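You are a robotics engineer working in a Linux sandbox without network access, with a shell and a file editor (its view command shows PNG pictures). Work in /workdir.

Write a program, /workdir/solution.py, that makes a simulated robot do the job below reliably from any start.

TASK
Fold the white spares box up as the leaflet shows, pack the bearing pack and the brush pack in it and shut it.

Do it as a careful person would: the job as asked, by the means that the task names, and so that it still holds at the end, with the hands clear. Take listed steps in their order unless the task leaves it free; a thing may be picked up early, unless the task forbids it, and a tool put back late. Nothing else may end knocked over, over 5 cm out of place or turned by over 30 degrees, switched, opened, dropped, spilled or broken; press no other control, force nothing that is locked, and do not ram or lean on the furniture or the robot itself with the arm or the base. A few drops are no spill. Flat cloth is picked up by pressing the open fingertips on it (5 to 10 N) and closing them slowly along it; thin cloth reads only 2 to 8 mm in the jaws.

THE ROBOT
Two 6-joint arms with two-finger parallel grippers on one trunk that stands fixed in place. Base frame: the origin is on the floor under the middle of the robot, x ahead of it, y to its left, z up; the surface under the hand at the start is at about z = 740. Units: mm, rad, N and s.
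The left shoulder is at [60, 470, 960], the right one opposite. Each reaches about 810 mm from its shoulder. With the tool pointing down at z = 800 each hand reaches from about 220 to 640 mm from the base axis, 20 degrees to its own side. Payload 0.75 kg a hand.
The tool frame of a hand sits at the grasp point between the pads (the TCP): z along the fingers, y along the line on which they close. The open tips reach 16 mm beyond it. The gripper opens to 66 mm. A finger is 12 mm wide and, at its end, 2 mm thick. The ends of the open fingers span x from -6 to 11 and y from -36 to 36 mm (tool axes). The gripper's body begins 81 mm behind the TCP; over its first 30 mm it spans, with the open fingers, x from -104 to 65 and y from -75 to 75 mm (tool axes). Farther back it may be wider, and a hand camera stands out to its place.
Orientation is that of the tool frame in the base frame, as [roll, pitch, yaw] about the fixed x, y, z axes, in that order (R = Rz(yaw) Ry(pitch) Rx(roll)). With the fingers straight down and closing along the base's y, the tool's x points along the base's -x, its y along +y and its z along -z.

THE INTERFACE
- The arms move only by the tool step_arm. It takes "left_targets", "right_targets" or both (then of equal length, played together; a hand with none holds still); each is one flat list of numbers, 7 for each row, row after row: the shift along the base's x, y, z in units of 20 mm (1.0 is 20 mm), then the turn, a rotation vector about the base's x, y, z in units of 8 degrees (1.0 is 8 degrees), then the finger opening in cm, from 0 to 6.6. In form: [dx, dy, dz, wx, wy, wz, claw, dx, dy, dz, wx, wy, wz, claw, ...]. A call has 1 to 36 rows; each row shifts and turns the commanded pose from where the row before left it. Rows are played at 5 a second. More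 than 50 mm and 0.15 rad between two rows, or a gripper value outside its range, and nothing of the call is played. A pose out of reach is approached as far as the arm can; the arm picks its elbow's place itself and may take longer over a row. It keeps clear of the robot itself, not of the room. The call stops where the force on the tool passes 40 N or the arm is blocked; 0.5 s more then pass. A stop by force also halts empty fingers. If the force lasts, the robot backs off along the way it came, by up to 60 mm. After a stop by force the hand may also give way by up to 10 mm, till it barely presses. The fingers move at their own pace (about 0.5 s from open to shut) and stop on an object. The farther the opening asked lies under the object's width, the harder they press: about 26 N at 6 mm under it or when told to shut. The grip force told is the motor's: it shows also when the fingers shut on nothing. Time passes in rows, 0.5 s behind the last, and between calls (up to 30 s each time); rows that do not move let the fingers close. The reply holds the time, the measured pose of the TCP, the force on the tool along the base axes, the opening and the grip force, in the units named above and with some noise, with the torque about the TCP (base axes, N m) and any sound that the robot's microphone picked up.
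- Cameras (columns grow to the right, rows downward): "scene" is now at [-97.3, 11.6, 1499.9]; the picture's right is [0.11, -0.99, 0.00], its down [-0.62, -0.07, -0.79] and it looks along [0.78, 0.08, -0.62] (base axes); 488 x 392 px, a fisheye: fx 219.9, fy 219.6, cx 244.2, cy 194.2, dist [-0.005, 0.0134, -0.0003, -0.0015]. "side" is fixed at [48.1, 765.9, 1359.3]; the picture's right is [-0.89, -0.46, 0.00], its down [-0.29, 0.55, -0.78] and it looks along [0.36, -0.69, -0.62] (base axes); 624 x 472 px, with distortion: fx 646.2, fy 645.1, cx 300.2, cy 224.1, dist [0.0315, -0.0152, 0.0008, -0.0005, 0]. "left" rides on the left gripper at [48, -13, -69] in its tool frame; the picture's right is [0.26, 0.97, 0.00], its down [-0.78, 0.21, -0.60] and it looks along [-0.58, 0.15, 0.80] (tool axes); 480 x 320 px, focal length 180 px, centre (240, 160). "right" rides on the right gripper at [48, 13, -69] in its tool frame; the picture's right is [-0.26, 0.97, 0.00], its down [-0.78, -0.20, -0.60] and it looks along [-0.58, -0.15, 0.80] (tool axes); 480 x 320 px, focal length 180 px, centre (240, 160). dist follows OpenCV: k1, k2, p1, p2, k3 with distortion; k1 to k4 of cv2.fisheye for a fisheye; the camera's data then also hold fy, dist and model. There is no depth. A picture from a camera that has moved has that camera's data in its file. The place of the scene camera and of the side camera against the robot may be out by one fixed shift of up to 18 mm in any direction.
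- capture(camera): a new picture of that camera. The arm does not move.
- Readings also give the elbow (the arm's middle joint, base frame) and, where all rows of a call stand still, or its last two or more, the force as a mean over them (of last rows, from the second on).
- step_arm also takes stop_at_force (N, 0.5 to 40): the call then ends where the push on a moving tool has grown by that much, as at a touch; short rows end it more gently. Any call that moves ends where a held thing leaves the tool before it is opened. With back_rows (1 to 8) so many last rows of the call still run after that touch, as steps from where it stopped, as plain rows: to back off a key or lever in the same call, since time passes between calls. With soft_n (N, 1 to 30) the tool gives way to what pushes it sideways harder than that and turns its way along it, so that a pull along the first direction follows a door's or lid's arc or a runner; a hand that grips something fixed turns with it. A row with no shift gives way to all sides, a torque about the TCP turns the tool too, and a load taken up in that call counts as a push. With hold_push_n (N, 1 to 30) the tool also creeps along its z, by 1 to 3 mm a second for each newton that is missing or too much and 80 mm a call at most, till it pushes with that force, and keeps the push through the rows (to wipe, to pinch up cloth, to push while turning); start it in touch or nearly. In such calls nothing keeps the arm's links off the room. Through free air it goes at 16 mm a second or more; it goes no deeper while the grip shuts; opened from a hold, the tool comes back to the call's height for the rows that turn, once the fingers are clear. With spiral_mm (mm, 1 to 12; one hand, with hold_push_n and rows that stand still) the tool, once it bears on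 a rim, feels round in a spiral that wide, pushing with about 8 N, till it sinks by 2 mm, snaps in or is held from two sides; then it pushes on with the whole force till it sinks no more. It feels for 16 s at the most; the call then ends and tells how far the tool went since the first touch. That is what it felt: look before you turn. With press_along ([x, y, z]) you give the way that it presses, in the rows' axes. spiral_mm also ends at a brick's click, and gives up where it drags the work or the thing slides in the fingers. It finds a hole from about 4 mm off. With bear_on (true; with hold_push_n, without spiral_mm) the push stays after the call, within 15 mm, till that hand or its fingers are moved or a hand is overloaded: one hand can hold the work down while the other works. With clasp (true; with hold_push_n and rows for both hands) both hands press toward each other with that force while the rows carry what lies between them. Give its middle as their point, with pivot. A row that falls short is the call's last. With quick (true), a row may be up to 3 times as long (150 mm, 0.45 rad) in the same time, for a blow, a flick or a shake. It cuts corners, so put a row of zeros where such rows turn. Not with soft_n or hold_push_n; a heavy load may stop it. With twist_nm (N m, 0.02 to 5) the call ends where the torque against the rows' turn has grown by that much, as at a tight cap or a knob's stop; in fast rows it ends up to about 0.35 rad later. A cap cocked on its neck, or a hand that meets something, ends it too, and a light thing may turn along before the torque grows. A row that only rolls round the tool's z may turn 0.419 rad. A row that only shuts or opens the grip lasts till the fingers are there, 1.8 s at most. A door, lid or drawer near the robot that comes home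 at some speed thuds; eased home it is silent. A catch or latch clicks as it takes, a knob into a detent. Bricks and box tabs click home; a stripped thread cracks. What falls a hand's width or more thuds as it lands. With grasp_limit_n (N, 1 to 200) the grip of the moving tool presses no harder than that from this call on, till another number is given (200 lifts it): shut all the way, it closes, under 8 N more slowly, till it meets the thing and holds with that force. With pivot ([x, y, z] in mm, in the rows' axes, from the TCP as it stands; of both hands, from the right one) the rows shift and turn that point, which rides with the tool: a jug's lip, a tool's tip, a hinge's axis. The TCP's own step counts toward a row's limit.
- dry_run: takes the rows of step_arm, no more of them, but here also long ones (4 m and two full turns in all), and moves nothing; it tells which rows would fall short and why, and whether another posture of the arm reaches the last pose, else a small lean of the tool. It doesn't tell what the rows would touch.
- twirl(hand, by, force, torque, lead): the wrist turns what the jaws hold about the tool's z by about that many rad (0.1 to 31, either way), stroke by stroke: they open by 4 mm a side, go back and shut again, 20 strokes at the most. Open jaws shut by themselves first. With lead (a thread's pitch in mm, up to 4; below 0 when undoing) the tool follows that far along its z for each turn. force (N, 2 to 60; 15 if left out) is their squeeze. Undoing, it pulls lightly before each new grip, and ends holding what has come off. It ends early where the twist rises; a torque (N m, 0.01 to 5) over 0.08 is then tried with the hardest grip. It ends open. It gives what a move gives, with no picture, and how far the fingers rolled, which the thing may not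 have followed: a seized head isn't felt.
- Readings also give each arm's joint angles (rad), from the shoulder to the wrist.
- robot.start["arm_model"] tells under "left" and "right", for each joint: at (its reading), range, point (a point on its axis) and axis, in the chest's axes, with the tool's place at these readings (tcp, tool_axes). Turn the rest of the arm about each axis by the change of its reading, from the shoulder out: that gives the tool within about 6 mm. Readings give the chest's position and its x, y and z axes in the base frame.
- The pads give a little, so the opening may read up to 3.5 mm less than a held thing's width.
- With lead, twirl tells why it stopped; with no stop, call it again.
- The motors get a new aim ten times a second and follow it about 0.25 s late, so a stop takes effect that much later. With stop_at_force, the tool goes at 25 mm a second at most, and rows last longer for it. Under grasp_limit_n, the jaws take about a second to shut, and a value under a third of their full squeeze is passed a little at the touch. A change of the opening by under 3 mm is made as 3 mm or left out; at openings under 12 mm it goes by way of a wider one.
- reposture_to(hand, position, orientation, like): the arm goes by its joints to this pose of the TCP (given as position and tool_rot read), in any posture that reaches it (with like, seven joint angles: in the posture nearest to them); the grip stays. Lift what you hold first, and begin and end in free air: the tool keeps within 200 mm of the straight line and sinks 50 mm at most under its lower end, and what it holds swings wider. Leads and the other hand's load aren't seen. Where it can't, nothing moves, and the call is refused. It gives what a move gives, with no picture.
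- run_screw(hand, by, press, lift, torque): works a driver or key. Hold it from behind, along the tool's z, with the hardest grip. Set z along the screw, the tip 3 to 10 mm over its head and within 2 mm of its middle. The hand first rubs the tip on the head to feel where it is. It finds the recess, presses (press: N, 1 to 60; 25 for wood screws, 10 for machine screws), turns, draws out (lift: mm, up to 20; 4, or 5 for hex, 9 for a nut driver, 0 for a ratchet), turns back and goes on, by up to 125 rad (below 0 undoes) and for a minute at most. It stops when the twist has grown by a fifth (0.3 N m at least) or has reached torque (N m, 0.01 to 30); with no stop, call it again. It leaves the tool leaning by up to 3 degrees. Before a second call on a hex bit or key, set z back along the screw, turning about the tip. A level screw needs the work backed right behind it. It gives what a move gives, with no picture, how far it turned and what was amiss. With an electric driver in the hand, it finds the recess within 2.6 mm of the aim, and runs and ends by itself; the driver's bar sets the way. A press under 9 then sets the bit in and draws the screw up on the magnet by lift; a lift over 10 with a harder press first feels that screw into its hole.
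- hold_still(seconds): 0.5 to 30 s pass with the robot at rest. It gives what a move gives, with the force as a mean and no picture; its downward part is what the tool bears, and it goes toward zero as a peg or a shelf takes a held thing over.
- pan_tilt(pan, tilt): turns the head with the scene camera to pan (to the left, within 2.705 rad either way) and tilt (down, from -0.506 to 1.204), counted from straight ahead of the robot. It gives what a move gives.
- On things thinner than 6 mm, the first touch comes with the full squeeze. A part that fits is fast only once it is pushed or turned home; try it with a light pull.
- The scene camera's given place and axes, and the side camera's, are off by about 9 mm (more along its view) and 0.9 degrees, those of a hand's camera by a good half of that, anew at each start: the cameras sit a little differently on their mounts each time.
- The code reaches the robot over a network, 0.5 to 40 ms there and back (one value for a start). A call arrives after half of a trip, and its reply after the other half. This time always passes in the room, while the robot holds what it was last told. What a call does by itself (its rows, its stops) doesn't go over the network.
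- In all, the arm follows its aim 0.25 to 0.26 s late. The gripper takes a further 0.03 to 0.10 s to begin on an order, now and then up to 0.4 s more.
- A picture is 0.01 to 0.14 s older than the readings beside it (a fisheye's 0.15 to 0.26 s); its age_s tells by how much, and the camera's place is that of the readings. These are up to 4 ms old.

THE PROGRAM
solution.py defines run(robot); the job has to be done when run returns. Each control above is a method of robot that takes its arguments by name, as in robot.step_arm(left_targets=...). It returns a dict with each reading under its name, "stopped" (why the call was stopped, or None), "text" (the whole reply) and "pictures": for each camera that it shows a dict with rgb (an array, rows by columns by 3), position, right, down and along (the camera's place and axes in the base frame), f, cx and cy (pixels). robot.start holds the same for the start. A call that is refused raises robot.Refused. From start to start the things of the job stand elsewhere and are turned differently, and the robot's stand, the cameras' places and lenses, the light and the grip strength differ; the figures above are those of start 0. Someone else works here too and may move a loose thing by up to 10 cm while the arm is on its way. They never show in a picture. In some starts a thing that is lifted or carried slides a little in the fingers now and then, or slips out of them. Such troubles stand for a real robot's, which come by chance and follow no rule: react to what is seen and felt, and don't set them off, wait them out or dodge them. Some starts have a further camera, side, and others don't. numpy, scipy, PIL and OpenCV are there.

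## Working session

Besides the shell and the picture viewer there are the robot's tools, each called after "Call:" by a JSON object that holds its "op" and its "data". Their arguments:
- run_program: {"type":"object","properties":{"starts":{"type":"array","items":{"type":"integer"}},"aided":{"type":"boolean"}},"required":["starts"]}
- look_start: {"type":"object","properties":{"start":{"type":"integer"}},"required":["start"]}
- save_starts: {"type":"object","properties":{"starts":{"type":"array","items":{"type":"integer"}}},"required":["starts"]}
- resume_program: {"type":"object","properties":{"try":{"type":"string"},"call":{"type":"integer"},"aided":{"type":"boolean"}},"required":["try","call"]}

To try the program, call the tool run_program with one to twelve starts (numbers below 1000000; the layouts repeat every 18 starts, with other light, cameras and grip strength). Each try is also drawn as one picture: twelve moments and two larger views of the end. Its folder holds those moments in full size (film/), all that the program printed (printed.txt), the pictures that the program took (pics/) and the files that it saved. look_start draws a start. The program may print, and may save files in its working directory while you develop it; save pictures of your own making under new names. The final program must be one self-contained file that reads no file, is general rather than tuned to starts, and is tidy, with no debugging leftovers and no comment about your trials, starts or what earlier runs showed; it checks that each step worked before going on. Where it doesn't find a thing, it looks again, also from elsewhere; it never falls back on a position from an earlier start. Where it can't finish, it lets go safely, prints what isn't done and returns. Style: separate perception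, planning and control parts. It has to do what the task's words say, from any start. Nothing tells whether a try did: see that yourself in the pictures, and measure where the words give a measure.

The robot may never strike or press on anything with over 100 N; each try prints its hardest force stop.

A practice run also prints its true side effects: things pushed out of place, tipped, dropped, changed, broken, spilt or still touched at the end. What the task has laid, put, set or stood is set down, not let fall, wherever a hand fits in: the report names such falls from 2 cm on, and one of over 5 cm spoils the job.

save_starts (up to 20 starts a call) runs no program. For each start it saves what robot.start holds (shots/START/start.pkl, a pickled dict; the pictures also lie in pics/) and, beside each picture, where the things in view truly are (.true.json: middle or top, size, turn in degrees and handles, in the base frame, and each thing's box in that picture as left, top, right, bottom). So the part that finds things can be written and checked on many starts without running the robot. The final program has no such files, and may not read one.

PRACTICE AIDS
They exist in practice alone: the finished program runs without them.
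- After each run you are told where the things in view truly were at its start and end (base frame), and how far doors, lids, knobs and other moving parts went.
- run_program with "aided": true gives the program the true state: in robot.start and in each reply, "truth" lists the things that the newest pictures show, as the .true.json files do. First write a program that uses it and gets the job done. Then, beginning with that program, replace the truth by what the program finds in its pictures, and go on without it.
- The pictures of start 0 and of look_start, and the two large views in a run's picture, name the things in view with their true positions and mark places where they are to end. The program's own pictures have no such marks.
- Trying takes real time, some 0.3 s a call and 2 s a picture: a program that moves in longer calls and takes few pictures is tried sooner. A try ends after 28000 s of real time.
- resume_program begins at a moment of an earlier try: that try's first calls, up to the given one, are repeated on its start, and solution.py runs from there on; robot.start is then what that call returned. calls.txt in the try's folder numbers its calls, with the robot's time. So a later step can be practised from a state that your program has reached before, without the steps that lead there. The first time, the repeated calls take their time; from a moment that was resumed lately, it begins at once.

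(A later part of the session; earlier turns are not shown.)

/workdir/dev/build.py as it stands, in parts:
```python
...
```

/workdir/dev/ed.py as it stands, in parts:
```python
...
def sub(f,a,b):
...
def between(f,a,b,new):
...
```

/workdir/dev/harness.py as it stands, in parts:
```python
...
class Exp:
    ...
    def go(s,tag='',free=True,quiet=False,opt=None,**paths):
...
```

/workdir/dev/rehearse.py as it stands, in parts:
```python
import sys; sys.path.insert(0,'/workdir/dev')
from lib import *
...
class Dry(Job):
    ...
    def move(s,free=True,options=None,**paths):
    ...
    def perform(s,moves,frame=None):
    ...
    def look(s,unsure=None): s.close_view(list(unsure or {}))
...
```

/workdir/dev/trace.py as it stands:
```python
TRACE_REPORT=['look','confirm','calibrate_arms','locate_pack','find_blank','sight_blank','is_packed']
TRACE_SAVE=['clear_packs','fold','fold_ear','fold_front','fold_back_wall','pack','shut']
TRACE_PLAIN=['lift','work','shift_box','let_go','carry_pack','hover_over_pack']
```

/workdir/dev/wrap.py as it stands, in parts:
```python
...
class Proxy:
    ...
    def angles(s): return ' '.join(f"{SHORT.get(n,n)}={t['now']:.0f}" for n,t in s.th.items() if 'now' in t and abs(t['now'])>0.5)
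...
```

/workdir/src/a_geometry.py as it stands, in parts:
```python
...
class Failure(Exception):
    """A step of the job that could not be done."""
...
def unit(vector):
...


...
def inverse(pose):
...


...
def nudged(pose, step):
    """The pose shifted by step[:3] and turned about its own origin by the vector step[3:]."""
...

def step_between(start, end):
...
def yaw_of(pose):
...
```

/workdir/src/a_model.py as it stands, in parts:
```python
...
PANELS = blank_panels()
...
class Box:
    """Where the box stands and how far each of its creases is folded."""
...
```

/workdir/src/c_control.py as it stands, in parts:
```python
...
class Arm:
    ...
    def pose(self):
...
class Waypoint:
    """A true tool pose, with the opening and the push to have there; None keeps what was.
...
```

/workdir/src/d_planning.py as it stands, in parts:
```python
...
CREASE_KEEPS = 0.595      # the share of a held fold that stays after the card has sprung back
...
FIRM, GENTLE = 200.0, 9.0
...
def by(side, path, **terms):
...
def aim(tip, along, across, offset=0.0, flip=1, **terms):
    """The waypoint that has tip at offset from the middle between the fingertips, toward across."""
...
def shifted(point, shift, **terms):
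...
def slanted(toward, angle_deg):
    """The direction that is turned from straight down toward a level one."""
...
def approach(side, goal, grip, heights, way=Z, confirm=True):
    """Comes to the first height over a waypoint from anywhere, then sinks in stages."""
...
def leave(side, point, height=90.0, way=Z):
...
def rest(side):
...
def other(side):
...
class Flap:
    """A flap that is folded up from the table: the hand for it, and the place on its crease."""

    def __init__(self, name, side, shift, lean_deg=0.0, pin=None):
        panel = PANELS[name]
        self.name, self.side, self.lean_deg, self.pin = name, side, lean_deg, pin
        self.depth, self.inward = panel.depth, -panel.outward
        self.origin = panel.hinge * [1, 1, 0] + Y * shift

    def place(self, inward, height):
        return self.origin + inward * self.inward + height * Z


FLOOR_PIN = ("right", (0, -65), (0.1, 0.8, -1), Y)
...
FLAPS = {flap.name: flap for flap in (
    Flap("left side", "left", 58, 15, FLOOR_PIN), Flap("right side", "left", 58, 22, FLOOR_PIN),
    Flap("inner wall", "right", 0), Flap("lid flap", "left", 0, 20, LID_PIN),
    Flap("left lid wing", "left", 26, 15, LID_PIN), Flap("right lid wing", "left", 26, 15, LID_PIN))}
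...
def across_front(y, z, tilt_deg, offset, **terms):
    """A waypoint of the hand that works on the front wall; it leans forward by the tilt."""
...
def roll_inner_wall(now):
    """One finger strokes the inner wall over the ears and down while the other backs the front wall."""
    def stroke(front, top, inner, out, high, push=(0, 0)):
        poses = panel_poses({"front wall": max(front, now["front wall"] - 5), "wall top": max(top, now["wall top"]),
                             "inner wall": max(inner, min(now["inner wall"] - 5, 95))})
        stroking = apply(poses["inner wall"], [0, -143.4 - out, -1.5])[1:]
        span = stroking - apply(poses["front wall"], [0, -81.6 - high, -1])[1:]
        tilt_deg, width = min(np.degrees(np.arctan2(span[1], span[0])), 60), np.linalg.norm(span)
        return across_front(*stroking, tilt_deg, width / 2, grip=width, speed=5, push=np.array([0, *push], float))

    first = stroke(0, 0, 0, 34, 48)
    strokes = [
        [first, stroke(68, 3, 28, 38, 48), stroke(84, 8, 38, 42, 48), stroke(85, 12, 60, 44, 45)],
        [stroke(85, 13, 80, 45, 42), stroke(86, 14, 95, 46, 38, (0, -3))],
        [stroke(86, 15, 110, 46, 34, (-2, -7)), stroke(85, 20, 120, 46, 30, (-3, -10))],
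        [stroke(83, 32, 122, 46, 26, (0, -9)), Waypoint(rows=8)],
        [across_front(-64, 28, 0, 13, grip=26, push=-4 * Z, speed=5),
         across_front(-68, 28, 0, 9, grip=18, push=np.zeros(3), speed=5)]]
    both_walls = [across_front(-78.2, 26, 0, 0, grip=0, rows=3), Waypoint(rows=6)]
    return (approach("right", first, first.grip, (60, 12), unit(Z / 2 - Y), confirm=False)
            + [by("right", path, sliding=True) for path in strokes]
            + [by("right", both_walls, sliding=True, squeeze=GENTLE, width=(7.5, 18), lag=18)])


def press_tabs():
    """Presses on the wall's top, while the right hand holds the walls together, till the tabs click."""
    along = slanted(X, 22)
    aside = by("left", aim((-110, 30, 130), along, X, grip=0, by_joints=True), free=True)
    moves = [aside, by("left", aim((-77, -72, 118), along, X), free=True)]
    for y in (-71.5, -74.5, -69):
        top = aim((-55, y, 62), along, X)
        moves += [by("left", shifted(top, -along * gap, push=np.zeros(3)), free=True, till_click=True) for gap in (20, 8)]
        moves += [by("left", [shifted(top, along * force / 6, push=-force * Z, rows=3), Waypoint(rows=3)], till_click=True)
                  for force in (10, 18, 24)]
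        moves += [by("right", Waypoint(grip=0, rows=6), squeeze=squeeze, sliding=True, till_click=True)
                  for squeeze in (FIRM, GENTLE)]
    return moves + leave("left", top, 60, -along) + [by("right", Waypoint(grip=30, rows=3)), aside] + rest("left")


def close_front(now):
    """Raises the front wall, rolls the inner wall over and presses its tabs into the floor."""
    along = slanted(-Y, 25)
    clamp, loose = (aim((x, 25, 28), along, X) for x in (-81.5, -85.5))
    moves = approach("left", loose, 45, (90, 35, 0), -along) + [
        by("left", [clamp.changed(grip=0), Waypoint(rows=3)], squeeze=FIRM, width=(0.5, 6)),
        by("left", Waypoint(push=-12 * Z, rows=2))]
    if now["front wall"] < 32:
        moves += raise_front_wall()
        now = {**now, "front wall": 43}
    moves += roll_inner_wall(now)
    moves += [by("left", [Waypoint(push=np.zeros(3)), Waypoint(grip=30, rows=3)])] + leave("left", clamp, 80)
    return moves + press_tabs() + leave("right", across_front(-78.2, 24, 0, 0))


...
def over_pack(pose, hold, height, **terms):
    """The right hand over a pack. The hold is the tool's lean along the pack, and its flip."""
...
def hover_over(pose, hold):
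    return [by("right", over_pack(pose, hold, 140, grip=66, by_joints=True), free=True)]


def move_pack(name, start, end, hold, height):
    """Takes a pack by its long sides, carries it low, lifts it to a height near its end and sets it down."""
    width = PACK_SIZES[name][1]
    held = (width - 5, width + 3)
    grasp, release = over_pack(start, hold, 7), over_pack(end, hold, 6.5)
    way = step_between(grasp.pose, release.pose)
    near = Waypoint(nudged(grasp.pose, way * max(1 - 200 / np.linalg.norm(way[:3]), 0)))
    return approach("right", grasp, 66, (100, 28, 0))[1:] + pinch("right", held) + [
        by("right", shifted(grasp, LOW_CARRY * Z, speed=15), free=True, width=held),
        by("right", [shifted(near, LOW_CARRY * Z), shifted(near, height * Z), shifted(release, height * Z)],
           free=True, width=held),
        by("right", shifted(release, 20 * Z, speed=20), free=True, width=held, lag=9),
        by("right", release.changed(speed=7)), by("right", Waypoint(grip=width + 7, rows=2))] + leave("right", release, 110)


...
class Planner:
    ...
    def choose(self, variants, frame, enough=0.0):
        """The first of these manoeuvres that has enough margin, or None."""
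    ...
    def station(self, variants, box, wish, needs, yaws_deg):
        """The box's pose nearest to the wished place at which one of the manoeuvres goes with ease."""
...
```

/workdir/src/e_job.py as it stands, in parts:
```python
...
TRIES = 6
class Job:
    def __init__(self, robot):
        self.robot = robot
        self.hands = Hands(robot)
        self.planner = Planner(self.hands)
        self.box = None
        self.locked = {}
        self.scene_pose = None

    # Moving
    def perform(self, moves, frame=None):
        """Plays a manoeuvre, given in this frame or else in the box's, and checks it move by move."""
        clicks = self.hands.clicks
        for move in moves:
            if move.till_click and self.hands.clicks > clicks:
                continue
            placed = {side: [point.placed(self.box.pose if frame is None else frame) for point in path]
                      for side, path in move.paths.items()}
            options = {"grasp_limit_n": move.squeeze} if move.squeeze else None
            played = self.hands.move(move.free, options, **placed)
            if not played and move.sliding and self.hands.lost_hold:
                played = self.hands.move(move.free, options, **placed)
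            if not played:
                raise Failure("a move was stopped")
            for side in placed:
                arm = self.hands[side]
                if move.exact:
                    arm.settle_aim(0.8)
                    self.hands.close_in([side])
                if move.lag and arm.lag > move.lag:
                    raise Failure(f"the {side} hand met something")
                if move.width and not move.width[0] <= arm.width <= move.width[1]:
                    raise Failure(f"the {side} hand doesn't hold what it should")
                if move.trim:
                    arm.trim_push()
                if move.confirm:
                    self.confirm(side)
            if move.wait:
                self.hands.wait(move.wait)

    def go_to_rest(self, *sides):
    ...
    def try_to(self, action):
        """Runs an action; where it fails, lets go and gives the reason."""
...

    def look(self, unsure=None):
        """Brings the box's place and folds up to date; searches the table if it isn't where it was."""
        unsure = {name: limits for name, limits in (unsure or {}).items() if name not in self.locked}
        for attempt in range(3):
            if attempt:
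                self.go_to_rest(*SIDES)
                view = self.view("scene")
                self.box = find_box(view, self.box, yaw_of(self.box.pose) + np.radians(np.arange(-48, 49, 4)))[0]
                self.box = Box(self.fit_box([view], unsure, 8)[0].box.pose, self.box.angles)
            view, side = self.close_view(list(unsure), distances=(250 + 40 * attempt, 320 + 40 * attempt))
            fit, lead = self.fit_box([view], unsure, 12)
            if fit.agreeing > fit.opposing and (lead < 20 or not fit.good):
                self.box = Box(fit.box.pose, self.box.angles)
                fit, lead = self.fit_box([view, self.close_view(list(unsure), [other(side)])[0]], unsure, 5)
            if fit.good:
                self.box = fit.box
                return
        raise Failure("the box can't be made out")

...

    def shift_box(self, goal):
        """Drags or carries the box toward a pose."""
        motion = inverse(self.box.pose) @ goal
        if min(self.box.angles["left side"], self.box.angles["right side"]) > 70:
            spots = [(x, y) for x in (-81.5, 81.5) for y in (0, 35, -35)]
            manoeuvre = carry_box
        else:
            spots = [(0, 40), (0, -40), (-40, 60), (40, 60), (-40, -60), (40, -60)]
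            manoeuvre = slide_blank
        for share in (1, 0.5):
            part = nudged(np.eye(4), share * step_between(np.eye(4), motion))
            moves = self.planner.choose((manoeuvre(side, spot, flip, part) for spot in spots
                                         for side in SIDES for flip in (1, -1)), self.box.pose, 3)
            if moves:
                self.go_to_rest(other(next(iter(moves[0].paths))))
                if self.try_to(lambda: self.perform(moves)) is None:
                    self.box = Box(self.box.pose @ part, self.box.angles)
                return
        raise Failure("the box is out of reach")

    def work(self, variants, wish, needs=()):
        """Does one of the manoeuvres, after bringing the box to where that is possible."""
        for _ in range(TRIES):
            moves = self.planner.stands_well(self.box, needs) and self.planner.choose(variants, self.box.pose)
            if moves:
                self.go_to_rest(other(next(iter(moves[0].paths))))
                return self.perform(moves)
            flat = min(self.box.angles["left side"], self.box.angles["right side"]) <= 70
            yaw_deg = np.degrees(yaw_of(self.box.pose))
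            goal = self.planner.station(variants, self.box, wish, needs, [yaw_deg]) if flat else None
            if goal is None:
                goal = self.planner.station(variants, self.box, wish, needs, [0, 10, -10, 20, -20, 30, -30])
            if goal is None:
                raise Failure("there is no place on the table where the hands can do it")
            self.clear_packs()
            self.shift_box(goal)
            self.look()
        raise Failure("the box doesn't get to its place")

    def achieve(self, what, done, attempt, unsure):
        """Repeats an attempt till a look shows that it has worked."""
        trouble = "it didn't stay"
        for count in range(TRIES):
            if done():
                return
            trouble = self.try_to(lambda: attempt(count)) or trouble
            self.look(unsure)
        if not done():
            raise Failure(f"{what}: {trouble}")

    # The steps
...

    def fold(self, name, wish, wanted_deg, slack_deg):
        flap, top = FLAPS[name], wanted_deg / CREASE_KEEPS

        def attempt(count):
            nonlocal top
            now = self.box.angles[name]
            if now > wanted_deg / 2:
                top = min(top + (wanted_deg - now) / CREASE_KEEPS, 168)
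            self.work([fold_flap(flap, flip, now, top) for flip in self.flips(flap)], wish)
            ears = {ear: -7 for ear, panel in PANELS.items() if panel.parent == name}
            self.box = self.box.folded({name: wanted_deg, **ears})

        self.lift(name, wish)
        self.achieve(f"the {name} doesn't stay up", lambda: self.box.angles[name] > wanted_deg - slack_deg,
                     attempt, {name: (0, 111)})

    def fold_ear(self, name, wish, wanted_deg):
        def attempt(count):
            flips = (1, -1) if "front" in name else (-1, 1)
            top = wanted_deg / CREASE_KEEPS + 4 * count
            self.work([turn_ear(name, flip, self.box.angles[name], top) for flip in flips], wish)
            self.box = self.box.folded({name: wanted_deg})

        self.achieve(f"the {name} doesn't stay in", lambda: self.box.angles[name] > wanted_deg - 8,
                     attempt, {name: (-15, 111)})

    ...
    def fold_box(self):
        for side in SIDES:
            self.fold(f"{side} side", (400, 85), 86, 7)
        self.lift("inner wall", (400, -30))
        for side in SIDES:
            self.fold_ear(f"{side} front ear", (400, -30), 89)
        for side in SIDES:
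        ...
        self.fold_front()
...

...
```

```bash
cd /workdir && cat dev/ed.py && cat > tmp/e1.py <<'EOF'
import sys; sys.path.insert(0,'/workdir/dev')
from ed import *
# A: pressing the tabs
between(D,'def press_tabs():','def close_front(now):','''def press_tabs():
    """Presses on the wall's top, while the right hand holds the walls together, till the tabs click."""
    along = slanted(X, 22)
    aside = by("left", aim((-110, 30, 130), along, X, grip=0, by_joints=True), free=True)
    moves = [aside, by("left", aim((-77, -75, 118), along, X), free=True)]
    for y in (-76, -79, -73):
        top = aim((-55, y, 62), along, X)
        moves += [by("left", shifted(top, -along * 20, push=np.zeros(3)), free=True, till_click=True),
                  by("right", Waypoint(grip=0, rows=6), squeeze=GENTLE, sliding=True, till_click=True),
                  by("left", shifted(top, -along * 8), free=True, till_click=True)]
        moves += [by("left", [shifted(top, along * force / 6, push=-force * Z, rows=3), Waypoint(rows=3)], till_click=True)
                  for force in (10, 18, 24)]
        moves += [by("right", Waypoint(grip=0, rows=6), squeeze=squeeze, sliding=True, till_click=True)
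                  for squeeze in (FIRM, GENTLE)]
        moves += [by("right", Waypoint(grip=12.5), wait=2, till_click=True)]
    moves += [by("left", Waypoint(push=-22 * Z, rows=2)), by("right", Waypoint(grip=30, rows=3), wait=4)]
    return moves + leave("left", top, 60, -along) + [aside] + rest("left")


''')
sub(D,'''        [stroke(83, 32, 122, 46, 26, (0, -9)), Waypoint(rows=8)],
        [across_front(-64, 28, 0, 13, grip=26, push=-4 * Z, speed=5),
         across_front(-68, 28, 0, 9, grip=18, push=np.zeros(3), speed=5)]]
    both_walls = [across_front(-78.2, 26, 0, 0, grip=0, rows=3), Waypoint(rows=6)]
''','''        [stroke(83, 32, 122, 46, 26, (0, -9)), Waypoint(rows=8)],
        across_front(-64, 28, 0, 13, grip=26, push=-4 * Z, speed=5),
        across_front(-68, 28, 0, 9, grip=18, push=np.zeros(3), speed=5)]
    both_walls = [across_front(-78.2, 26, 0, 0, grip=0, rows=3), Waypoint(rows=6)]
''')
sub(J,'''            played = self.hands.move(move.free, options, **placed)
            if not played and move.sliding and self.hands.lost_hold:
                played = self.hands.move(move.free, options, **placed)
            if not played:
                raise Failure("a move was stopped")
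''','''            for count in range(TRIES):
                if self.hands.move(move.free, options, **placed):
                    break
                if not (move.sliding and self.hands.lost_hold and count < TRIES - 1):
                    raise Failure("a move was stopped")
''')
# C: shifting
between(J,'    def shift_box(self, goal):','    def work(','''    def raised_sides(self):
        """The x of each side wall that stands up."""
        return [PANELS[name].hinge[0] for name in ("left side", "right side") if self.box.angles[name] > 70]

    def shift_box(self, goal):
        """Carries the box toward a pose, or drags it and learns how far it trails the fingertips."""
        spots, manoeuvre = [(x, y) for x in self.raised_sides() for y in (0, 35, -35)], carry_box
        way = unit(goal[:3, 3] - self.box.pose[:3, 3] + 1e-3 * X)
        if not spots:
            spots, manoeuvre = [(0, 40), (0, -40), (-40, 60), (40, 60), (-40, -60), (40, -60)], slide_blank
            goal = nudged(goal, np.r_[self.trail * way, 0, 0, 0])
        for share in (1, 0.5):
            motion = nudged(np.eye(4), share * step_between(np.eye(4), inverse(self.box.pose) @ goal))
            moves = self.planner.choose((manoeuvre(side, spot, flip, motion) for spot in spots
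                                         for side in SIDES for flip in (1, -1)), self.box.pose, 3)
            if moves:
                break
        else:
            raise Failure("the box is out of reach")
        self.go_to_rest(other(next(iter(moves[0].paths))))
        failure = self.try_to(lambda: self.perform(moves))
        expected = self.box.pose if failure else self.box.pose @ motion
        self.box = Box(expected, self.box.angles)
        self.look()
        if manoeuvre is slide_blank and not failure:
            self.trail = np.clip((expected[:3, 3] - self.box.pose[:3, 3]) @ way, 0, 20)

''')
sub(J,'''            flat = min(self.box.angles["left side"], self.box.angles["right side"]) <= 70
            yaw_deg = np.degrees(yaw_of(self.box.pose))
            goal = self.planner.station(variants, self.box, wish, needs, [yaw_deg]) if flat else None
''','''            yaw_deg = np.degrees(yaw_of(self.box.pose))
            goal = None if self.raised_sides() else self.planner.station(variants, self.box, wish, needs, [yaw_deg])
''')
sub(J,'''            self.shift_box(goal)
            self.look()
''','''            self.shift_box(goal)
''')
sub(J,'''        self.locked = {}
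''','''        self.locked = {}
        self.trail = 3.0
''')
# D: second opinion, caps
sub(J,'''    def look(self, unsure=None):''','''    def look(self, unsure=None, thorough=False):''')
sub(J,'''(lead < 20 or not fit.good):''','''(thorough or lead < 20 or not fit.good):''')
sub(J,'''            self.look(unsure)
        if not done():''','''            self.look(unsure)
            if unsure and not done():
                self.look(unsure, thorough=True)
        if not done():''')
sub(J,'''    def fold(self, name, wish, wanted_deg, slack_deg):
        flap, top = FLAPS[name], wanted_deg / CREASE_KEEPS
''','''    def fold(self, name, wish, wanted_deg, slack_deg):
        flap, top = FLAPS[name], wanted_deg / CREASE_KEEPS
''')
sub(J,'''top = min(top + (wanted_deg - now) / CREASE_KEEPS, 168)''','''top = min(top + (wanted_deg - now) / CREASE_KEEPS, flap.limit_deg)''')
sub(J,'''(400, 85), 86, 7)''','''(400, 85), 86, 10)''')
sub(J,'''attempt, {name: (-15, 111)})''','''attempt, {name: (-51, 111)})''')
sub(D,'''    """A flap that is folded up from the table: the hand for it, and the place on its crease."""

    def __init__(self, name, side, shift, lean_deg=0.0, pin=None):
        panel = PANELS[name]
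        self.name, self.side, self.lean_deg, self.pin = name, side, lean_deg, pin
''','''    """A flap that is folded up from the table: the hand for it, the place on its crease, and how far it may go."""

    def __init__(self, name, side, shift, lean_deg=0.0, pin=None, limit_deg=168.0):
        panel = PANELS[name]
        self.side, self.lean_deg, self.pin, self.limit_deg = side, lean_deg, pin, limit_deg
''')
sub(D,'''Flap("left side", "left", 58, 15, FLOOR_PIN), Flap("right side", "left", 58, 22, FLOOR_PIN),''','''Flap("left side", "left", 58, 15, FLOOR_PIN, 150), Flap("right side", "left", 58, 22, FLOOR_PIN, 150),''')
sub(D,'''self.side, self.lean_deg, self.pin, self.limit_deg = side, lean_deg, pin, limit_deg''','''self.name, self.side, self.lean_deg, self.pin, self.limit_deg = name, side, lean_deg, pin, limit_deg''')
# E: hover along the tool's axis
sub(D,'''    return [by("right", over_pack(pose, hold, 140, grip=66, by_joints=True), free=True)]''','''    grasp = over_pack(pose, hold, 7)
    return [by("right", shifted(grasp, -133 * grasp.pose[:3, 2], grip=66, by_joints=True), free=True)]''')
sub(D,'''approach("right", grasp, 66, (100, 28, 0))[1:]''','''approach("right", grasp, 66, (133, 30, 0), -grasp.pose[:3, 2])[1:]''')
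EOF
python tmp/e1.py && cat dev/reh.sh && cat dev/rehearse.py
```

```text
P,C,D,J,M,G='/workdir/src/b_perception.py','/workdir/src/c_control.py','/workdir/src/d_planning.py','/workdir/src/e_job.py','/workdir/src/a_model.py','/workdir/src/a_geometry.py'
def sub(f,a,b):
    s=open(f).read(); assert s.count(a)==1,(f,a,s.count(a)); open(f,'w').write(s.replace(a,b))
def between(f,a,b,new):
    s=open(f).read(); assert s.count(a)==1,(f,a,s.count(a)); i=s.index(a); j=s.index(b,i+1); open(f,'w').write(s[:i]+new+s[j:])
#!/bin/bash
cd /workdir; for i in "0 1 2" "3 4 5" "6 7 8" "9 10 11" "12 13 14" "15 16 17"; do OMP_NUM_THREADS=1 python dev/rehearse.py $i > "tmp/reh_${i%% *}.txt" 2>&1 & done; wait; for i in 0 3 6 9 12 15; do cat tmp/reh_$i.txt; done | grep -v '^ *$' | sed -E 's/,740.0//g; s/\.0//g' | cut -c1-330
import sys; sys.path.insert(0,'/workdir/dev')
from lib import *
import camlib
class FakeRobot:
    Refused=KeyError
    def __init__(s,start): s.start=start
    def __getattr__(s,n): raise RuntimeError('robot call '+n)
def surface(box):
    return box.rim_points()
class Dry(Job):
    verbose=False
    def __init__(s,i):
        st=camlib.load(i); super().__init__(FakeRobot(st)); th=camlib.truth(i)
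        s.box=Box(camlib.boxT(th)); v=View(st['pictures']['scene']); b,_=find_box(v,s.box,[yaw_of(s.box.pose)])
        v.pose=nudged(v.pose,np.r_[s.box.pose[:3,3]-b.pose[:3,3],0,0,0]); Fit([v],s.box,1e-3,{},6); v.balance_on(s.box)
        s.planner.table=Table(v,s.box); s.packs={n:flat_pose(*th[n]['centre'][:2],np.radians(th[n]['yaw']),740) for n in PACK_SIZES}
        s.hands.move=s.move; s.hands.wait=s.wait; s.hands.close_in=lambda *a,**k:None; s.t=0; s.out=[]; s.tag=''; s.inbox=set(); s.warn={}
        for h in SIDES:
            a=s.hands[h]; a.q=a.goal=a.joints_for(RESTS[h].pose); a.settle_aim=lambda x:None; a.trim_push=lambda:None
    def wait(s,t): s.t+=t
    def move(s,free=True,options=None,**paths):
        n=0
        for h,p in paths.items():
            a=s.hands[h]; steps=Hands.steps(a,p); n=max(n,len(steps)); p=p if isinstance(p,list) else [p]
            if p[0].by_joints:
                rim=surface(s.box); o=s.hands[other(h)]; oh=s.planner.hand(other(h),o.goal,o.grip)
                for q,g,_,_ in steps:
                    hd=s.planner.hand(h,q,g); c=outside_blocks(hd[1],apply(inverse(hd[0]),rim)).min(); z=hd[2][:,2].min()-740
                    for k,v,lim in (('box',c,12),('table',z,25),('room',s.planner.room_margin(hd),0),('hands',s.planner.gap_between(hd,oh),10)):
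                        if v<lim: key=(s.tag,h[0],k); s.warn[key]=min(s.warn.get(key,99),round(v))
            a.goal,a.grip,a.push,a.drive=steps[-1]; a.q=a.goal; a.width=a.grip
        s.t+=0.2*n+0.55
        return True
    def perform(s,moves,frame=None):
        moves=[copy.copy(m) for m in moves]
        for m in moves: m.width=None
        super().perform(moves,frame)
    def view(s,c): s.t+=0.3; return None
    def confirm(s,side): pass
    def look(s,unsure=None): s.close_view(list(unsure or {}))
    def locate_pack(s,n): s.go_to_rest(*SIDES); return s.packs[n]
    def carry_pack(s,name,pose,goal,height):
        t=s.tag; s.tag='carry'; s.cur=pose; super().carry_pack(name,pose,goal,height); s.packs[name]=s.planner.pack_hold(name,pose,goal,height)[1]; s.out.append(name[:2]+str(s.planner.pack_hold(name,pose,goal,height)[0])+pstr(s.packs[name])); s.tag=t
        if height>60: s.inbox.add(name)
    def is_packed(s,n): return n in s.inbox
    def shift_box(s,goal,*a):
        s.out.append(f'[{s.tag}>{goal[0,3]:.0f},{goal[1,3]:.0f},{np.degrees(yaw_of(goal)):.0f}]'); super().shift_box(goal,*a)
    def let_go(s): s.out.append('LETGO'); s.go_to_rest(*SIDES)
    def achieve(s,what,done,attempt,*a,**k):
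        s.tag=next((SHORT[n] for n in sorted(SHORT,key=len,reverse=True) if n in what),what[4:12])+('^' if 'lift' in what else '')
        def att(c):
            try:
                attempt(c)
                if 'front wall' in what: s.locked=LOCKED_FOLDS; s.box=s.box.folded(LOCKED_FOLDS)
            except Failure as e: s.out.append(f'!{s.tag}:{e}'); raise
        super().achieve(what,done,att,*a,**k)
G=Job.carry_pack.__globals__
if __name__=='__main__':
    for i in map(int,sys.argv[1:] or range(18)):
        d=Dry(i); G['find_pack']=lambda *a:d.cur; t=time.process_time(); T=d.planner.table
        print(i,pstr(d.box.pose),'near',T.near,'right',T.right,'far',T.far.min(),end=' ')
        d.do_all(1); print('sim %.0fs cpu %.0fs'%(d.t,time.process_time()-t),' '.join(d.out)); print('    ',' '.join(f'{a}/{h}/{k}={v}' for (a,h,k),v in d.warn.items()),flush=True)
```

```bash
cd /workdir && sed -i 's/def look(s,unsure=None): s.close_view/def look(s,unsure=None,thorough=False): s.close_view/' dev/rehearse.py && time dev/reh.sh
```

```text
0 (426,119,-10.1) near 244 right -500 far 612 sim 940s cpu 6s be(0, 1)(320,-370,0) br(0, 1)(460,-370,0) [I^>400,-30,0] [RB>400,30,0] [K>392,-130,0] [B>385,-30,0] be(0, 1)(385,-46,742.9,0) br(8, 1)(385,9,742.9,0)
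1 (449,91,4.5) near 336 right -504 far 704 sim 1013s cpu 8s be(0, 1)(406,-370,0) br(24, 1)(546,-370,-22.9) [L^>475,115,4] [R^>400,85,0] [I^>400,-30,0] [RB>400,30,0] [F>445,-5,-10] [K>407,-130,0] [LW^>422,-55,-10] [LW>407,-130,0] [B>400,-30,0] be(0, 1)(400,-46,742.9,-0) br(8, 1)(400,9,742.9,-0)
2 (396,147,33.1) near 240 right -548 far 596 sim 970s cpu 7s be(0, 1)(320,-370,0) br(0, 1)(460,-370,0) [L^>415,85,33] [L>430,10,33] [I^>400,-30,0] [RB>400,30,0] [K>392,-130,0] [B>385,-30,0] be(0, 1)(385,-46,742.9,0) br(8, 1)(385,9,742.9,0)
3 (428,100,-7.8) near 288 right -548 far 644 sim 966s cpu 7s be(0, 1)(358,-370,0) br(8, 1)(498,-370,0) [R^>400,85,0] [I^>400,-30,0] [RB>400,30,0] [K>392,-130,0] [LW^>422,-115,0] [B>385,-30,0] be(0, 1)(385,-46,742.9,0) br(8, 1)(385,9,742.9,0)
4 (362,61,32.3) near 240 right -552 far 588 sim 971s cpu 7s be(0, 1)(320,-370,0) br(0, 1)(460,-370,0) [L^>415,85,32] [L>430,10,32] [I^>400,-30,0] [RB>400,30,0] [K>392,-130,0] [B>385,-30,0] be(0, 1)(385,-46,742.9,-0) br(8, 1)(385,9,742.9,-0)
5 (464,157,9.4) near 240 right -496 far 592 sim 951s cpu 7s be(0, 1)(320,-370,0) br(16, 1)(460,-370,0) [L>415,85,9] [I^>400,-30,0] [RB>400,30,0] [K>392,-130,0] [B>385,-30,0] be(0, 1)(385,-46,742.9,-0) br(8, 1)(385,9,742.9,-0)
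6 (321,182,12.2) near 240 right -500 far 548 sim 963s cpu 6s be(0, -1)(320,-370,0) br(0, 1)(460,-370,0) [L^>415,85,12] [I^>400,-30,0] [RB>400,30,0] [K>392,-130,0] [B>385,-30,0] be(0, 1)(385,-46,742.9,-0) br(8, 1)(385,9,742.9,-0)
7 (476,82,12.3) near 240 right -552 far 596 sim 943s cpu 6s be(0, 1)(320,-370,0) br(0, 1)(460,-370,0) [R^>400,85,0] [I^>400,-30,0] [RB>400,30,0] [K>392,-130,0] [B>385,-30,0] be(0, 1)(385,-46,742.9,0) br(8, 1)(385,9,742.9,0)
8 (402,132,-1.3) near 240 right -544 far 604 sim 938s cpu 6s be(0, 1)(320,-370,0) br(0, 1)(460,-370,0) [I^>400,-30,0] [RB>400,30,0] [K>392,-130,0] [B>385,-30,0] be(0, 1)(385,-46,742.9,-0) br(8, 1)(385,9,742.9,-0)
9 (375,45,-5.5) near 228 right -548 far 620 sim 949s cpu 6s be(0, 1)(320,-370,0) br(0, 1)(460,-370,0) [L^>400,85,-6] [I^>400,-30,0] [RB>400,30,0] [K>392,-130,0] [B>385,-30,0] be(0, 1)(385,-46,742.9,0) br(8, 1)(385,9,742.9,0)
10 (417,134,-23) near 240 right -552 far 656 sim 967s cpu 7s be(0, 1)(320,-370,0) br(0, 1)(460,-370,0) [L>445,175,-23] [R^>400,85,0] [I^>400,-30,0] [RB>400,30,0] [K>392,-130,0] [B>385,-30,0] be(0, 1)(385,-46,742.9,-0) br(8, 1)(385,9,742.9,-0)
11 (442,63,-8.4) near 228 right -552 far 616 sim 950s cpu 6s be(0, -1)(320,-370,0) br(0, 1)(460,-370,0) [R^>400,85,0] [I^>400,-30,0] [RB>400,30,0] [K>392,-130,0] [B>385,-30,0] be(0, 1)(385,-46,742.9,0) br(8, 1)(385,9,742.9,0)
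12 (424,135,26.6) near 236 right -556 far 624 sim 953s cpu 7s br(0, 1)(320,-370,0) be(0, 1)(460,-370,0) [L>430,40,27] [I^>400,-30,0] [RB>400,30,0] [K>392,-130,0] [B>385,-30,0] be(0, 1)(385,-46,742.9,-0) br(0, 1)(385,9,742.9,-0)
13 (391,78,-28.3) near 244 right -544 far 608 sim 970s cpu 7s be(0, 1)(320,-370,0) br(8, 1)(460,-370,0) [L>445,175,-28] [R^>400,85,0] [I^>400,-30,0] [RB>400,30,0] [K>392,-130,0] [B>385,-30,0] be(0, 1)(385,-46,742.9,-0) br(8, 1)(385,9,742.9,-0)
14 (452,123,-3.7) near 240 right -552 far 668 sim 945s cpu 6s be(0, 1)(320,-370,0) br(0, 1)(460,-370,0) [R^>400,85,0] [I^>400,-30,0] [RB>400,30,0] [K>392,-130,0] [B>385,-30,0] be(0, 1)(385,-46,742.9,-0) br(8, 1)(385,9,742.9,-0)
15 (443,40,-16.2) near 244 right -548 far 632 sim 978s cpu 7s be(0, 1)(320,-370,0) br(0, 1)(460,-370,0) [L^>400,85,-16] [L>445,160,-16] [R^>400,85,0] [I^>400,-30,0] [RB>400,30,0] [K>392,-130,0] [B>385,-30,0] be(0, 1)(385,-46,742.9,-0) br(8, 1)(385,9,742.9,-0)
16 (426,77,8.4) near 240 right -560 far 576 sim 932s cpu 6s be(0, 1)(320,-370,0) br(0, 1)(460,-370,0) [I^>400,-30,0] [RB>400,30,0] [K>392,-130,0] [B>385,-30,0] be(0, 1)(385,-46,742.9,-0) br(8, 1)(385,9,742.9,-0)
17 (420,94,-3.5) near 292 right -552 far 652 sim 960s cpu 6s be(0, 1)(362,-370,0) br(8, 1)(502,-370,0) [I^>400,-30,0] [RB>400,30,0] [K>392,-130,0] [LW^>422,-115,0] [B>385,-30,0] be(0, 1)(385,-46,742.9,0) br(8, 1)(385,9,742.9,0)
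real	1m4.001s
user	2m4.434s
sys	0m0.715s
```

```bash
cd /workdir && python dev/build.py dev
```

```text
(no output)
```

Call:
{"op": "run_program", "data": {"starts": [19,20,21,22,23,24,28,31,33,35], "aided": true}}

```text
start 19: the program ran to its end; ended at 1183 s after 557 calls; force stops 1, the hardest at 40 N; side effects: none; picture: runs/048_start19/film.png
truly, at the start (base frame, mm): white spares box middle [449.0, 91.0, 741.0], turned 5.0 degrees; bearing pack middle [483.0, -184.0, 748.0], turned 4.0 degrees; white spares box inside top [449.0, 93.0, 743.0], turned 5.0 degrees; brush pack middle [596.0, -152.0, 748.0], turned -7.0 degrees; white spares box inner wall middle [462.0, -79.0, 741.0], turned to -0.0 degrees (shut 90.0, open 0.0); white spares box left back ear middle [332.0, 190.0, 741.0], turned to 0.0 degrees (shut 90.0, open 0.0); white spares box left side middle [340.0, 83.0, 741.0], turned to -0.0 degrees (shut 90.0, open 0.0); white spares box left front ear middle [349.0, -25.0, 741.0], turned to -0.0 degrees (shut 90.0, open 0.0); white spares box wall top middle [460.0, -48.0, 741.0], turned to -0.0 degrees (shut 90.0, open 0.0); white spares box front wall middle [457.0, -18.0, 741.0], turned to -0.0 degrees (shut 90.0, open 0.0); white spares box back wall middle [440.0, 200.0, 741.0], turned to -0.0 degrees (shut 90.0, open 0.0); white spares box left lid wing middle [334.0, 299.0, 741.0], turned to 0.0 degrees (shut 90.0, open 0.0); white spares box lid middle [432.0, 304.0, 741.0], turned to 0.0 degrees (shut 90.0, open 0.0); white spares box right front ear middle [566.0, -7.0, 741.0], turned to -0.0 degrees (shut 90.0, open 0.0); white spares box right back ear middle [549.0, 207.0, 741.0], turned to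 0.0 degrees (shut 90.0, open 0.0); white spares box right side middle [558.0, 100.0, 741.0], turned to -0.0 degrees (shut 90.0, open 0.0)
truly, at the end (base frame, mm): white spares box middle [435.0, -18.0, 741.0], turned -14.0 degrees; bearing pack middle [405.0, -375.0, 748.0], turned -1.0 degrees; white spares box inside top [436.0, -16.0, 743.0], turned -14.0 degrees; brush pack middle [544.0, -373.0, 748.0], turned -24.0 degrees; white spares box left lid wing middle [393.0, 216.0, 742.0], turned to 1.3 degrees (shut 90.0, open 0.0); white spares box lid flap middle [511.0, 285.0, 741.0], turned to -0.0 degrees (shut 90.0, open 0.0); white spares box lid middle [487.0, 189.0, 742.0], turned to 0.0 degrees (shut 90.0, open 0.0); white spares box wall top middle [416.0, -94.0, 798.0], turned to 70.1 degrees (shut 90.0, open 0.0); white spares box left front ear middle [365.0, -81.0, 770.0], turned to 89.6 degrees (shut 90.0, open 0.0); white spares box front wall middle [415.0, -97.0, 769.0], turned to 89.6 degrees (shut 90.0, open 0.0); white spares box left back ear middle [403.0, 71.0, 770.0], turned to 88.3 degrees (shut 90.0, open 0.0); white spares box inner wall middle [418.0, -89.0, 772.0], turned to 105.7 degrees (shut 90.0, open 0.0); white spares box right front ear middle [468.0, -107.0, 770.0], turned to 89.6 degrees (shut 90.0, open 0.0); white spares box back wall middle [462.0, 88.0, 741.0], turned to -0.0 degrees (shut 90.0, open 0.0); white spares box right lid wing middle [583.0, 168.0, 742.0], turned to 0.2 degrees (shut 90.0, open 0.0)
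truly, parts that move: white spares box inner wall turns from 90 (shut) to 0 (open) degrees: -0 at the start, -0 to 105.8 on the way, 105.7 at the end; white spares box left back ear turns from 90 (shut) to 0 (open) degrees: 0 at the start, -23.3 to 149.6 on the way, 88.3 at the end; white spares box left side turns from 90 (shut) to 0 (open) degrees: -0 at the start, -0 to 144.7 on the way, 88.3 at the end; white spares box left front ear turns from 90 (shut) to 0 (open) degrees: -0 at the start, -23.3 to 150.5 on the way, 89.6 at the end; white spares box wall top turns from 90 (shut) to 0 (open) degrees: -0 at the start, -0.9 to 96.9 on the way, 70.1 at the end; white spares box front wall turns from 90 (shut) to 0 (open) degrees: -0 at the start, -0.1 to 90.5 on the way, 89.6 at the end; white spares box back wall turns from 90 (shut) to 0 (open) degrees: -0 at the start, -1.7 to 0.9 on the way, -0 at the end; white spares box left lid wing turns from 90 (shut) to 0 (open) degrees: 0 at the start, 0 to 1.3 on the way, 1.3 at the end
Not done: folding the box, packing the bearing pack, packing the brush pack, shutting the box (the front wall doesn't lock: a move was stopped).

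start 20: the program ran to its end; ended at 1255 s after 648 calls; force stops 0; side effects: none; picture: runs/048_start20/film.png
truly, at the start (base frame, mm): white spares box middle [396.0, 147.0, 741.0], turned 33.0 degrees; bearing pack middle [292.0, -163.0, 748.0], turned -12.0 degrees; white spares box inside top [395.0, 148.0, 743.0], turned 33.0 degrees; brush pack middle [473.0, -205.0, 748.0], turned 43.0 degrees; white spares box left side middle [304.0, 88.0, 741.0], turned to -0.0 degrees (shut 90.0, open 0.0); white spares box left back ear middle [246.0, 178.0, 741.0], turned to 0.0 degrees (shut 90.0, open 0.0); white spares box left front ear middle [363.0, -3.0, 741.0], turned to -0.0 degrees (shut 90.0, open 0.0); white spares box back wall middle [336.0, 239.0, 741.0], turned to -0.0 degrees (shut 90.0, open 0.0); white spares box left lid wing middle [195.0, 275.0, 741.0], turned to 0.0 degrees (shut 90.0, open 0.0); white spares box front wall middle [455.0, 55.0, 741.0], turned to -0.0 degrees (shut 90.0, open 0.0); white spares box inner wall middle [489.0, 4.0, 741.0], turned to -0.0 degrees (shut 90.0, open 0.0); white spares box wall top middle [472.0, 30.0, 741.0], turned to -0.0 degrees (shut 90.0, open 0.0); white spares box lid middle [279.0, 326.0, 741.0], turned to -0.0 degrees (shut 90.0, open 0.0); white spares box right side middle [487.0, 207.0, 741.0], turned to -0.0 degrees (shut 90.0, open 0.0); white spares box right back ear middle [428.0, 297.0, 741.0], turned to 0.0 degrees (shut 90.0, open 0.0); white spares box right front ear middle [546.0, 116.0, 741.0], turned to -0.0 degrees (shut 90.0, open 0.0)
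truly, at the end (base frame, mm): white spares box middle [388.0, -28.0, 741.0], turned 0.0 degrees; bearing pack middle [389.0, -46.0, 751.0], turned 1.0 degrees; white spares box inside top [388.0, -26.0, 743.0], turned 0.0 degrees; brush pack middle [388.0, 11.0, 751.0], turned 0.0 degrees; white spares box wall top middle [388.0, -107.0, 797.0], turned to 88.5 degrees (shut 90.0, open 0.0); white spares box left front ear middle [336.0, -107.0, 769.0], turned to 89.6 degrees (shut 90.0, open 0.0); white spares box front wall middle [388.0, -110.0, 769.0], turned to 89.5 degrees (shut 90.0, open 0.0); white spares box inner wall middle [388.0, -103.0, 770.0], turned to 90.8 degrees (shut 90.0, open 0.0); white spares box lid flap middle [388.0, -98.0, 768.0], turned to 85.6 degrees (shut 90.0, open 0.0); white spares box right front ear middle [441.0, -106.0, 769.0], turned to 89.6 degrees (shut 90.0, open 0.0); white spares box left back ear middle [336.0, 50.0, 769.0], turned to 89.5 degrees (shut 90.0, open 0.0); white spares box back wall middle [388.0, 55.0, 769.0], turned to 87.8 degrees (shut 90.0, open 0.0); white spares box left side middle [307.0, -28.0, 769.0], turned to 89.7 degrees (shut 90.0, open 0.0); white spares box lid middle [388.0, -21.0, 794.0], turned to 94.3 degrees (shut 90.0, open 0.0); white spares box left lid wing middle [313.0, -24.0, 772.0], turned to 95.0 degrees (shut 90.0, open 0.0); white spares box right back ear middle [440.0, 50.0, 769.0], turned to 89.5 degrees (shut 90.0, open 0.0)
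truly, parts that move: white spares box left side turns from 90 (shut) to 0 (open) degrees: -0 at the start, -0 to 142.5 on the way, 89.7 at the end; white spares box left back ear turns from 90 (shut) to 0 (open) degrees: 0 at the start, -16.8 to 150.7 on the way, 89.5 at the end; white spares box left front ear turns from 90 (shut) to 0 (open) degrees: -0 at the start, -16.8 to 148.7 on the way, 89.6 at the end; white spares box back wall turns from 90 (shut) to 0 (open) degrees: -0 at the start, -1.9 to 90.5 on the way, 87.8 at the end; white spares box left lid wing turns from 90 (shut) to 0 (open) degrees: 0 at the start, 0 to 160.7 on the way, 95 at the end; white spares box front wall turns from 90 (shut) to 0 (open) degrees: -0 at the start, -0.2 to 90.5 on the way, 89.5 at the end; white spares box inner wall turns from 90 (shut) to 0 (open) degrees: -0 at the start, -0 to 132.9 on the way, 90.8 at the end; white spares box wall top turns from 90 (shut) to 0 (open) degrees: -0 at the start, -0.1 to 90.4 on the way, 88.5 at the end

start 21: the program ran to its end; ended at 1402 s after 659 calls; force stops 0; side effects: none; picture: runs/048_start21/film.png
truly, at the start (base frame, mm): white spares box middle [428.0, 100.0, 741.0], turned -8.0 degrees; bearing pack middle [387.0, -228.0, 748.0], turned 28.0 degrees; white spares box inside top [428.0, 102.0, 743.0], turned -8.0 degrees; brush pack middle [562.0, -166.0, 748.0], turned -1.0 degrees; white spares box left side middle [320.0, 115.0, 741.0], turned to -0.0 degrees (shut 90.0, open 0.0); white spares box left front ear middle [305.0, 9.0, 741.0], turned to -0.0 degrees (shut 90.0, open 0.0); white spares box left back ear middle [334.0, 222.0, 741.0], turned to 0.0 degrees (shut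 90.0, open 0.0); white spares box front wall middle [413.0, -8.0, 741.0], turned to -0.0 degrees (shut 90.0, open 0.0); white spares box back wall middle [443.0, 209.0, 741.0], turned to -0.0 degrees (shut 90.0, open 0.0); white spares box wall top middle [409.0, -39.0, 741.0], turned to -0.0 degrees (shut 90.0, open 0.0); white spares box inner wall middle [405.0, -69.0, 741.0], turned to -0.0 degrees (shut 90.0, open 0.0); white spares box right side middle [536.0, 85.0, 741.0], turned to -0.0 degrees (shut 90.0, open 0.0); white spares box right front ear middle [521.0, -21.0, 741.0], turned to -0.0 degrees (shut 90.0, open 0.0); white spares box left lid wing middle [360.0, 328.0, 741.0], turned to 0.0 degrees (shut 90.0, open 0.0); white spares box right back ear middle [550.0, 192.0, 741.0], turned to 0.0 degrees (shut 90.0, open 0.0); white spares box lid middle [457.0, 312.0, 741.0], turned to 0.0 degrees (shut 90.0, open 0.0)
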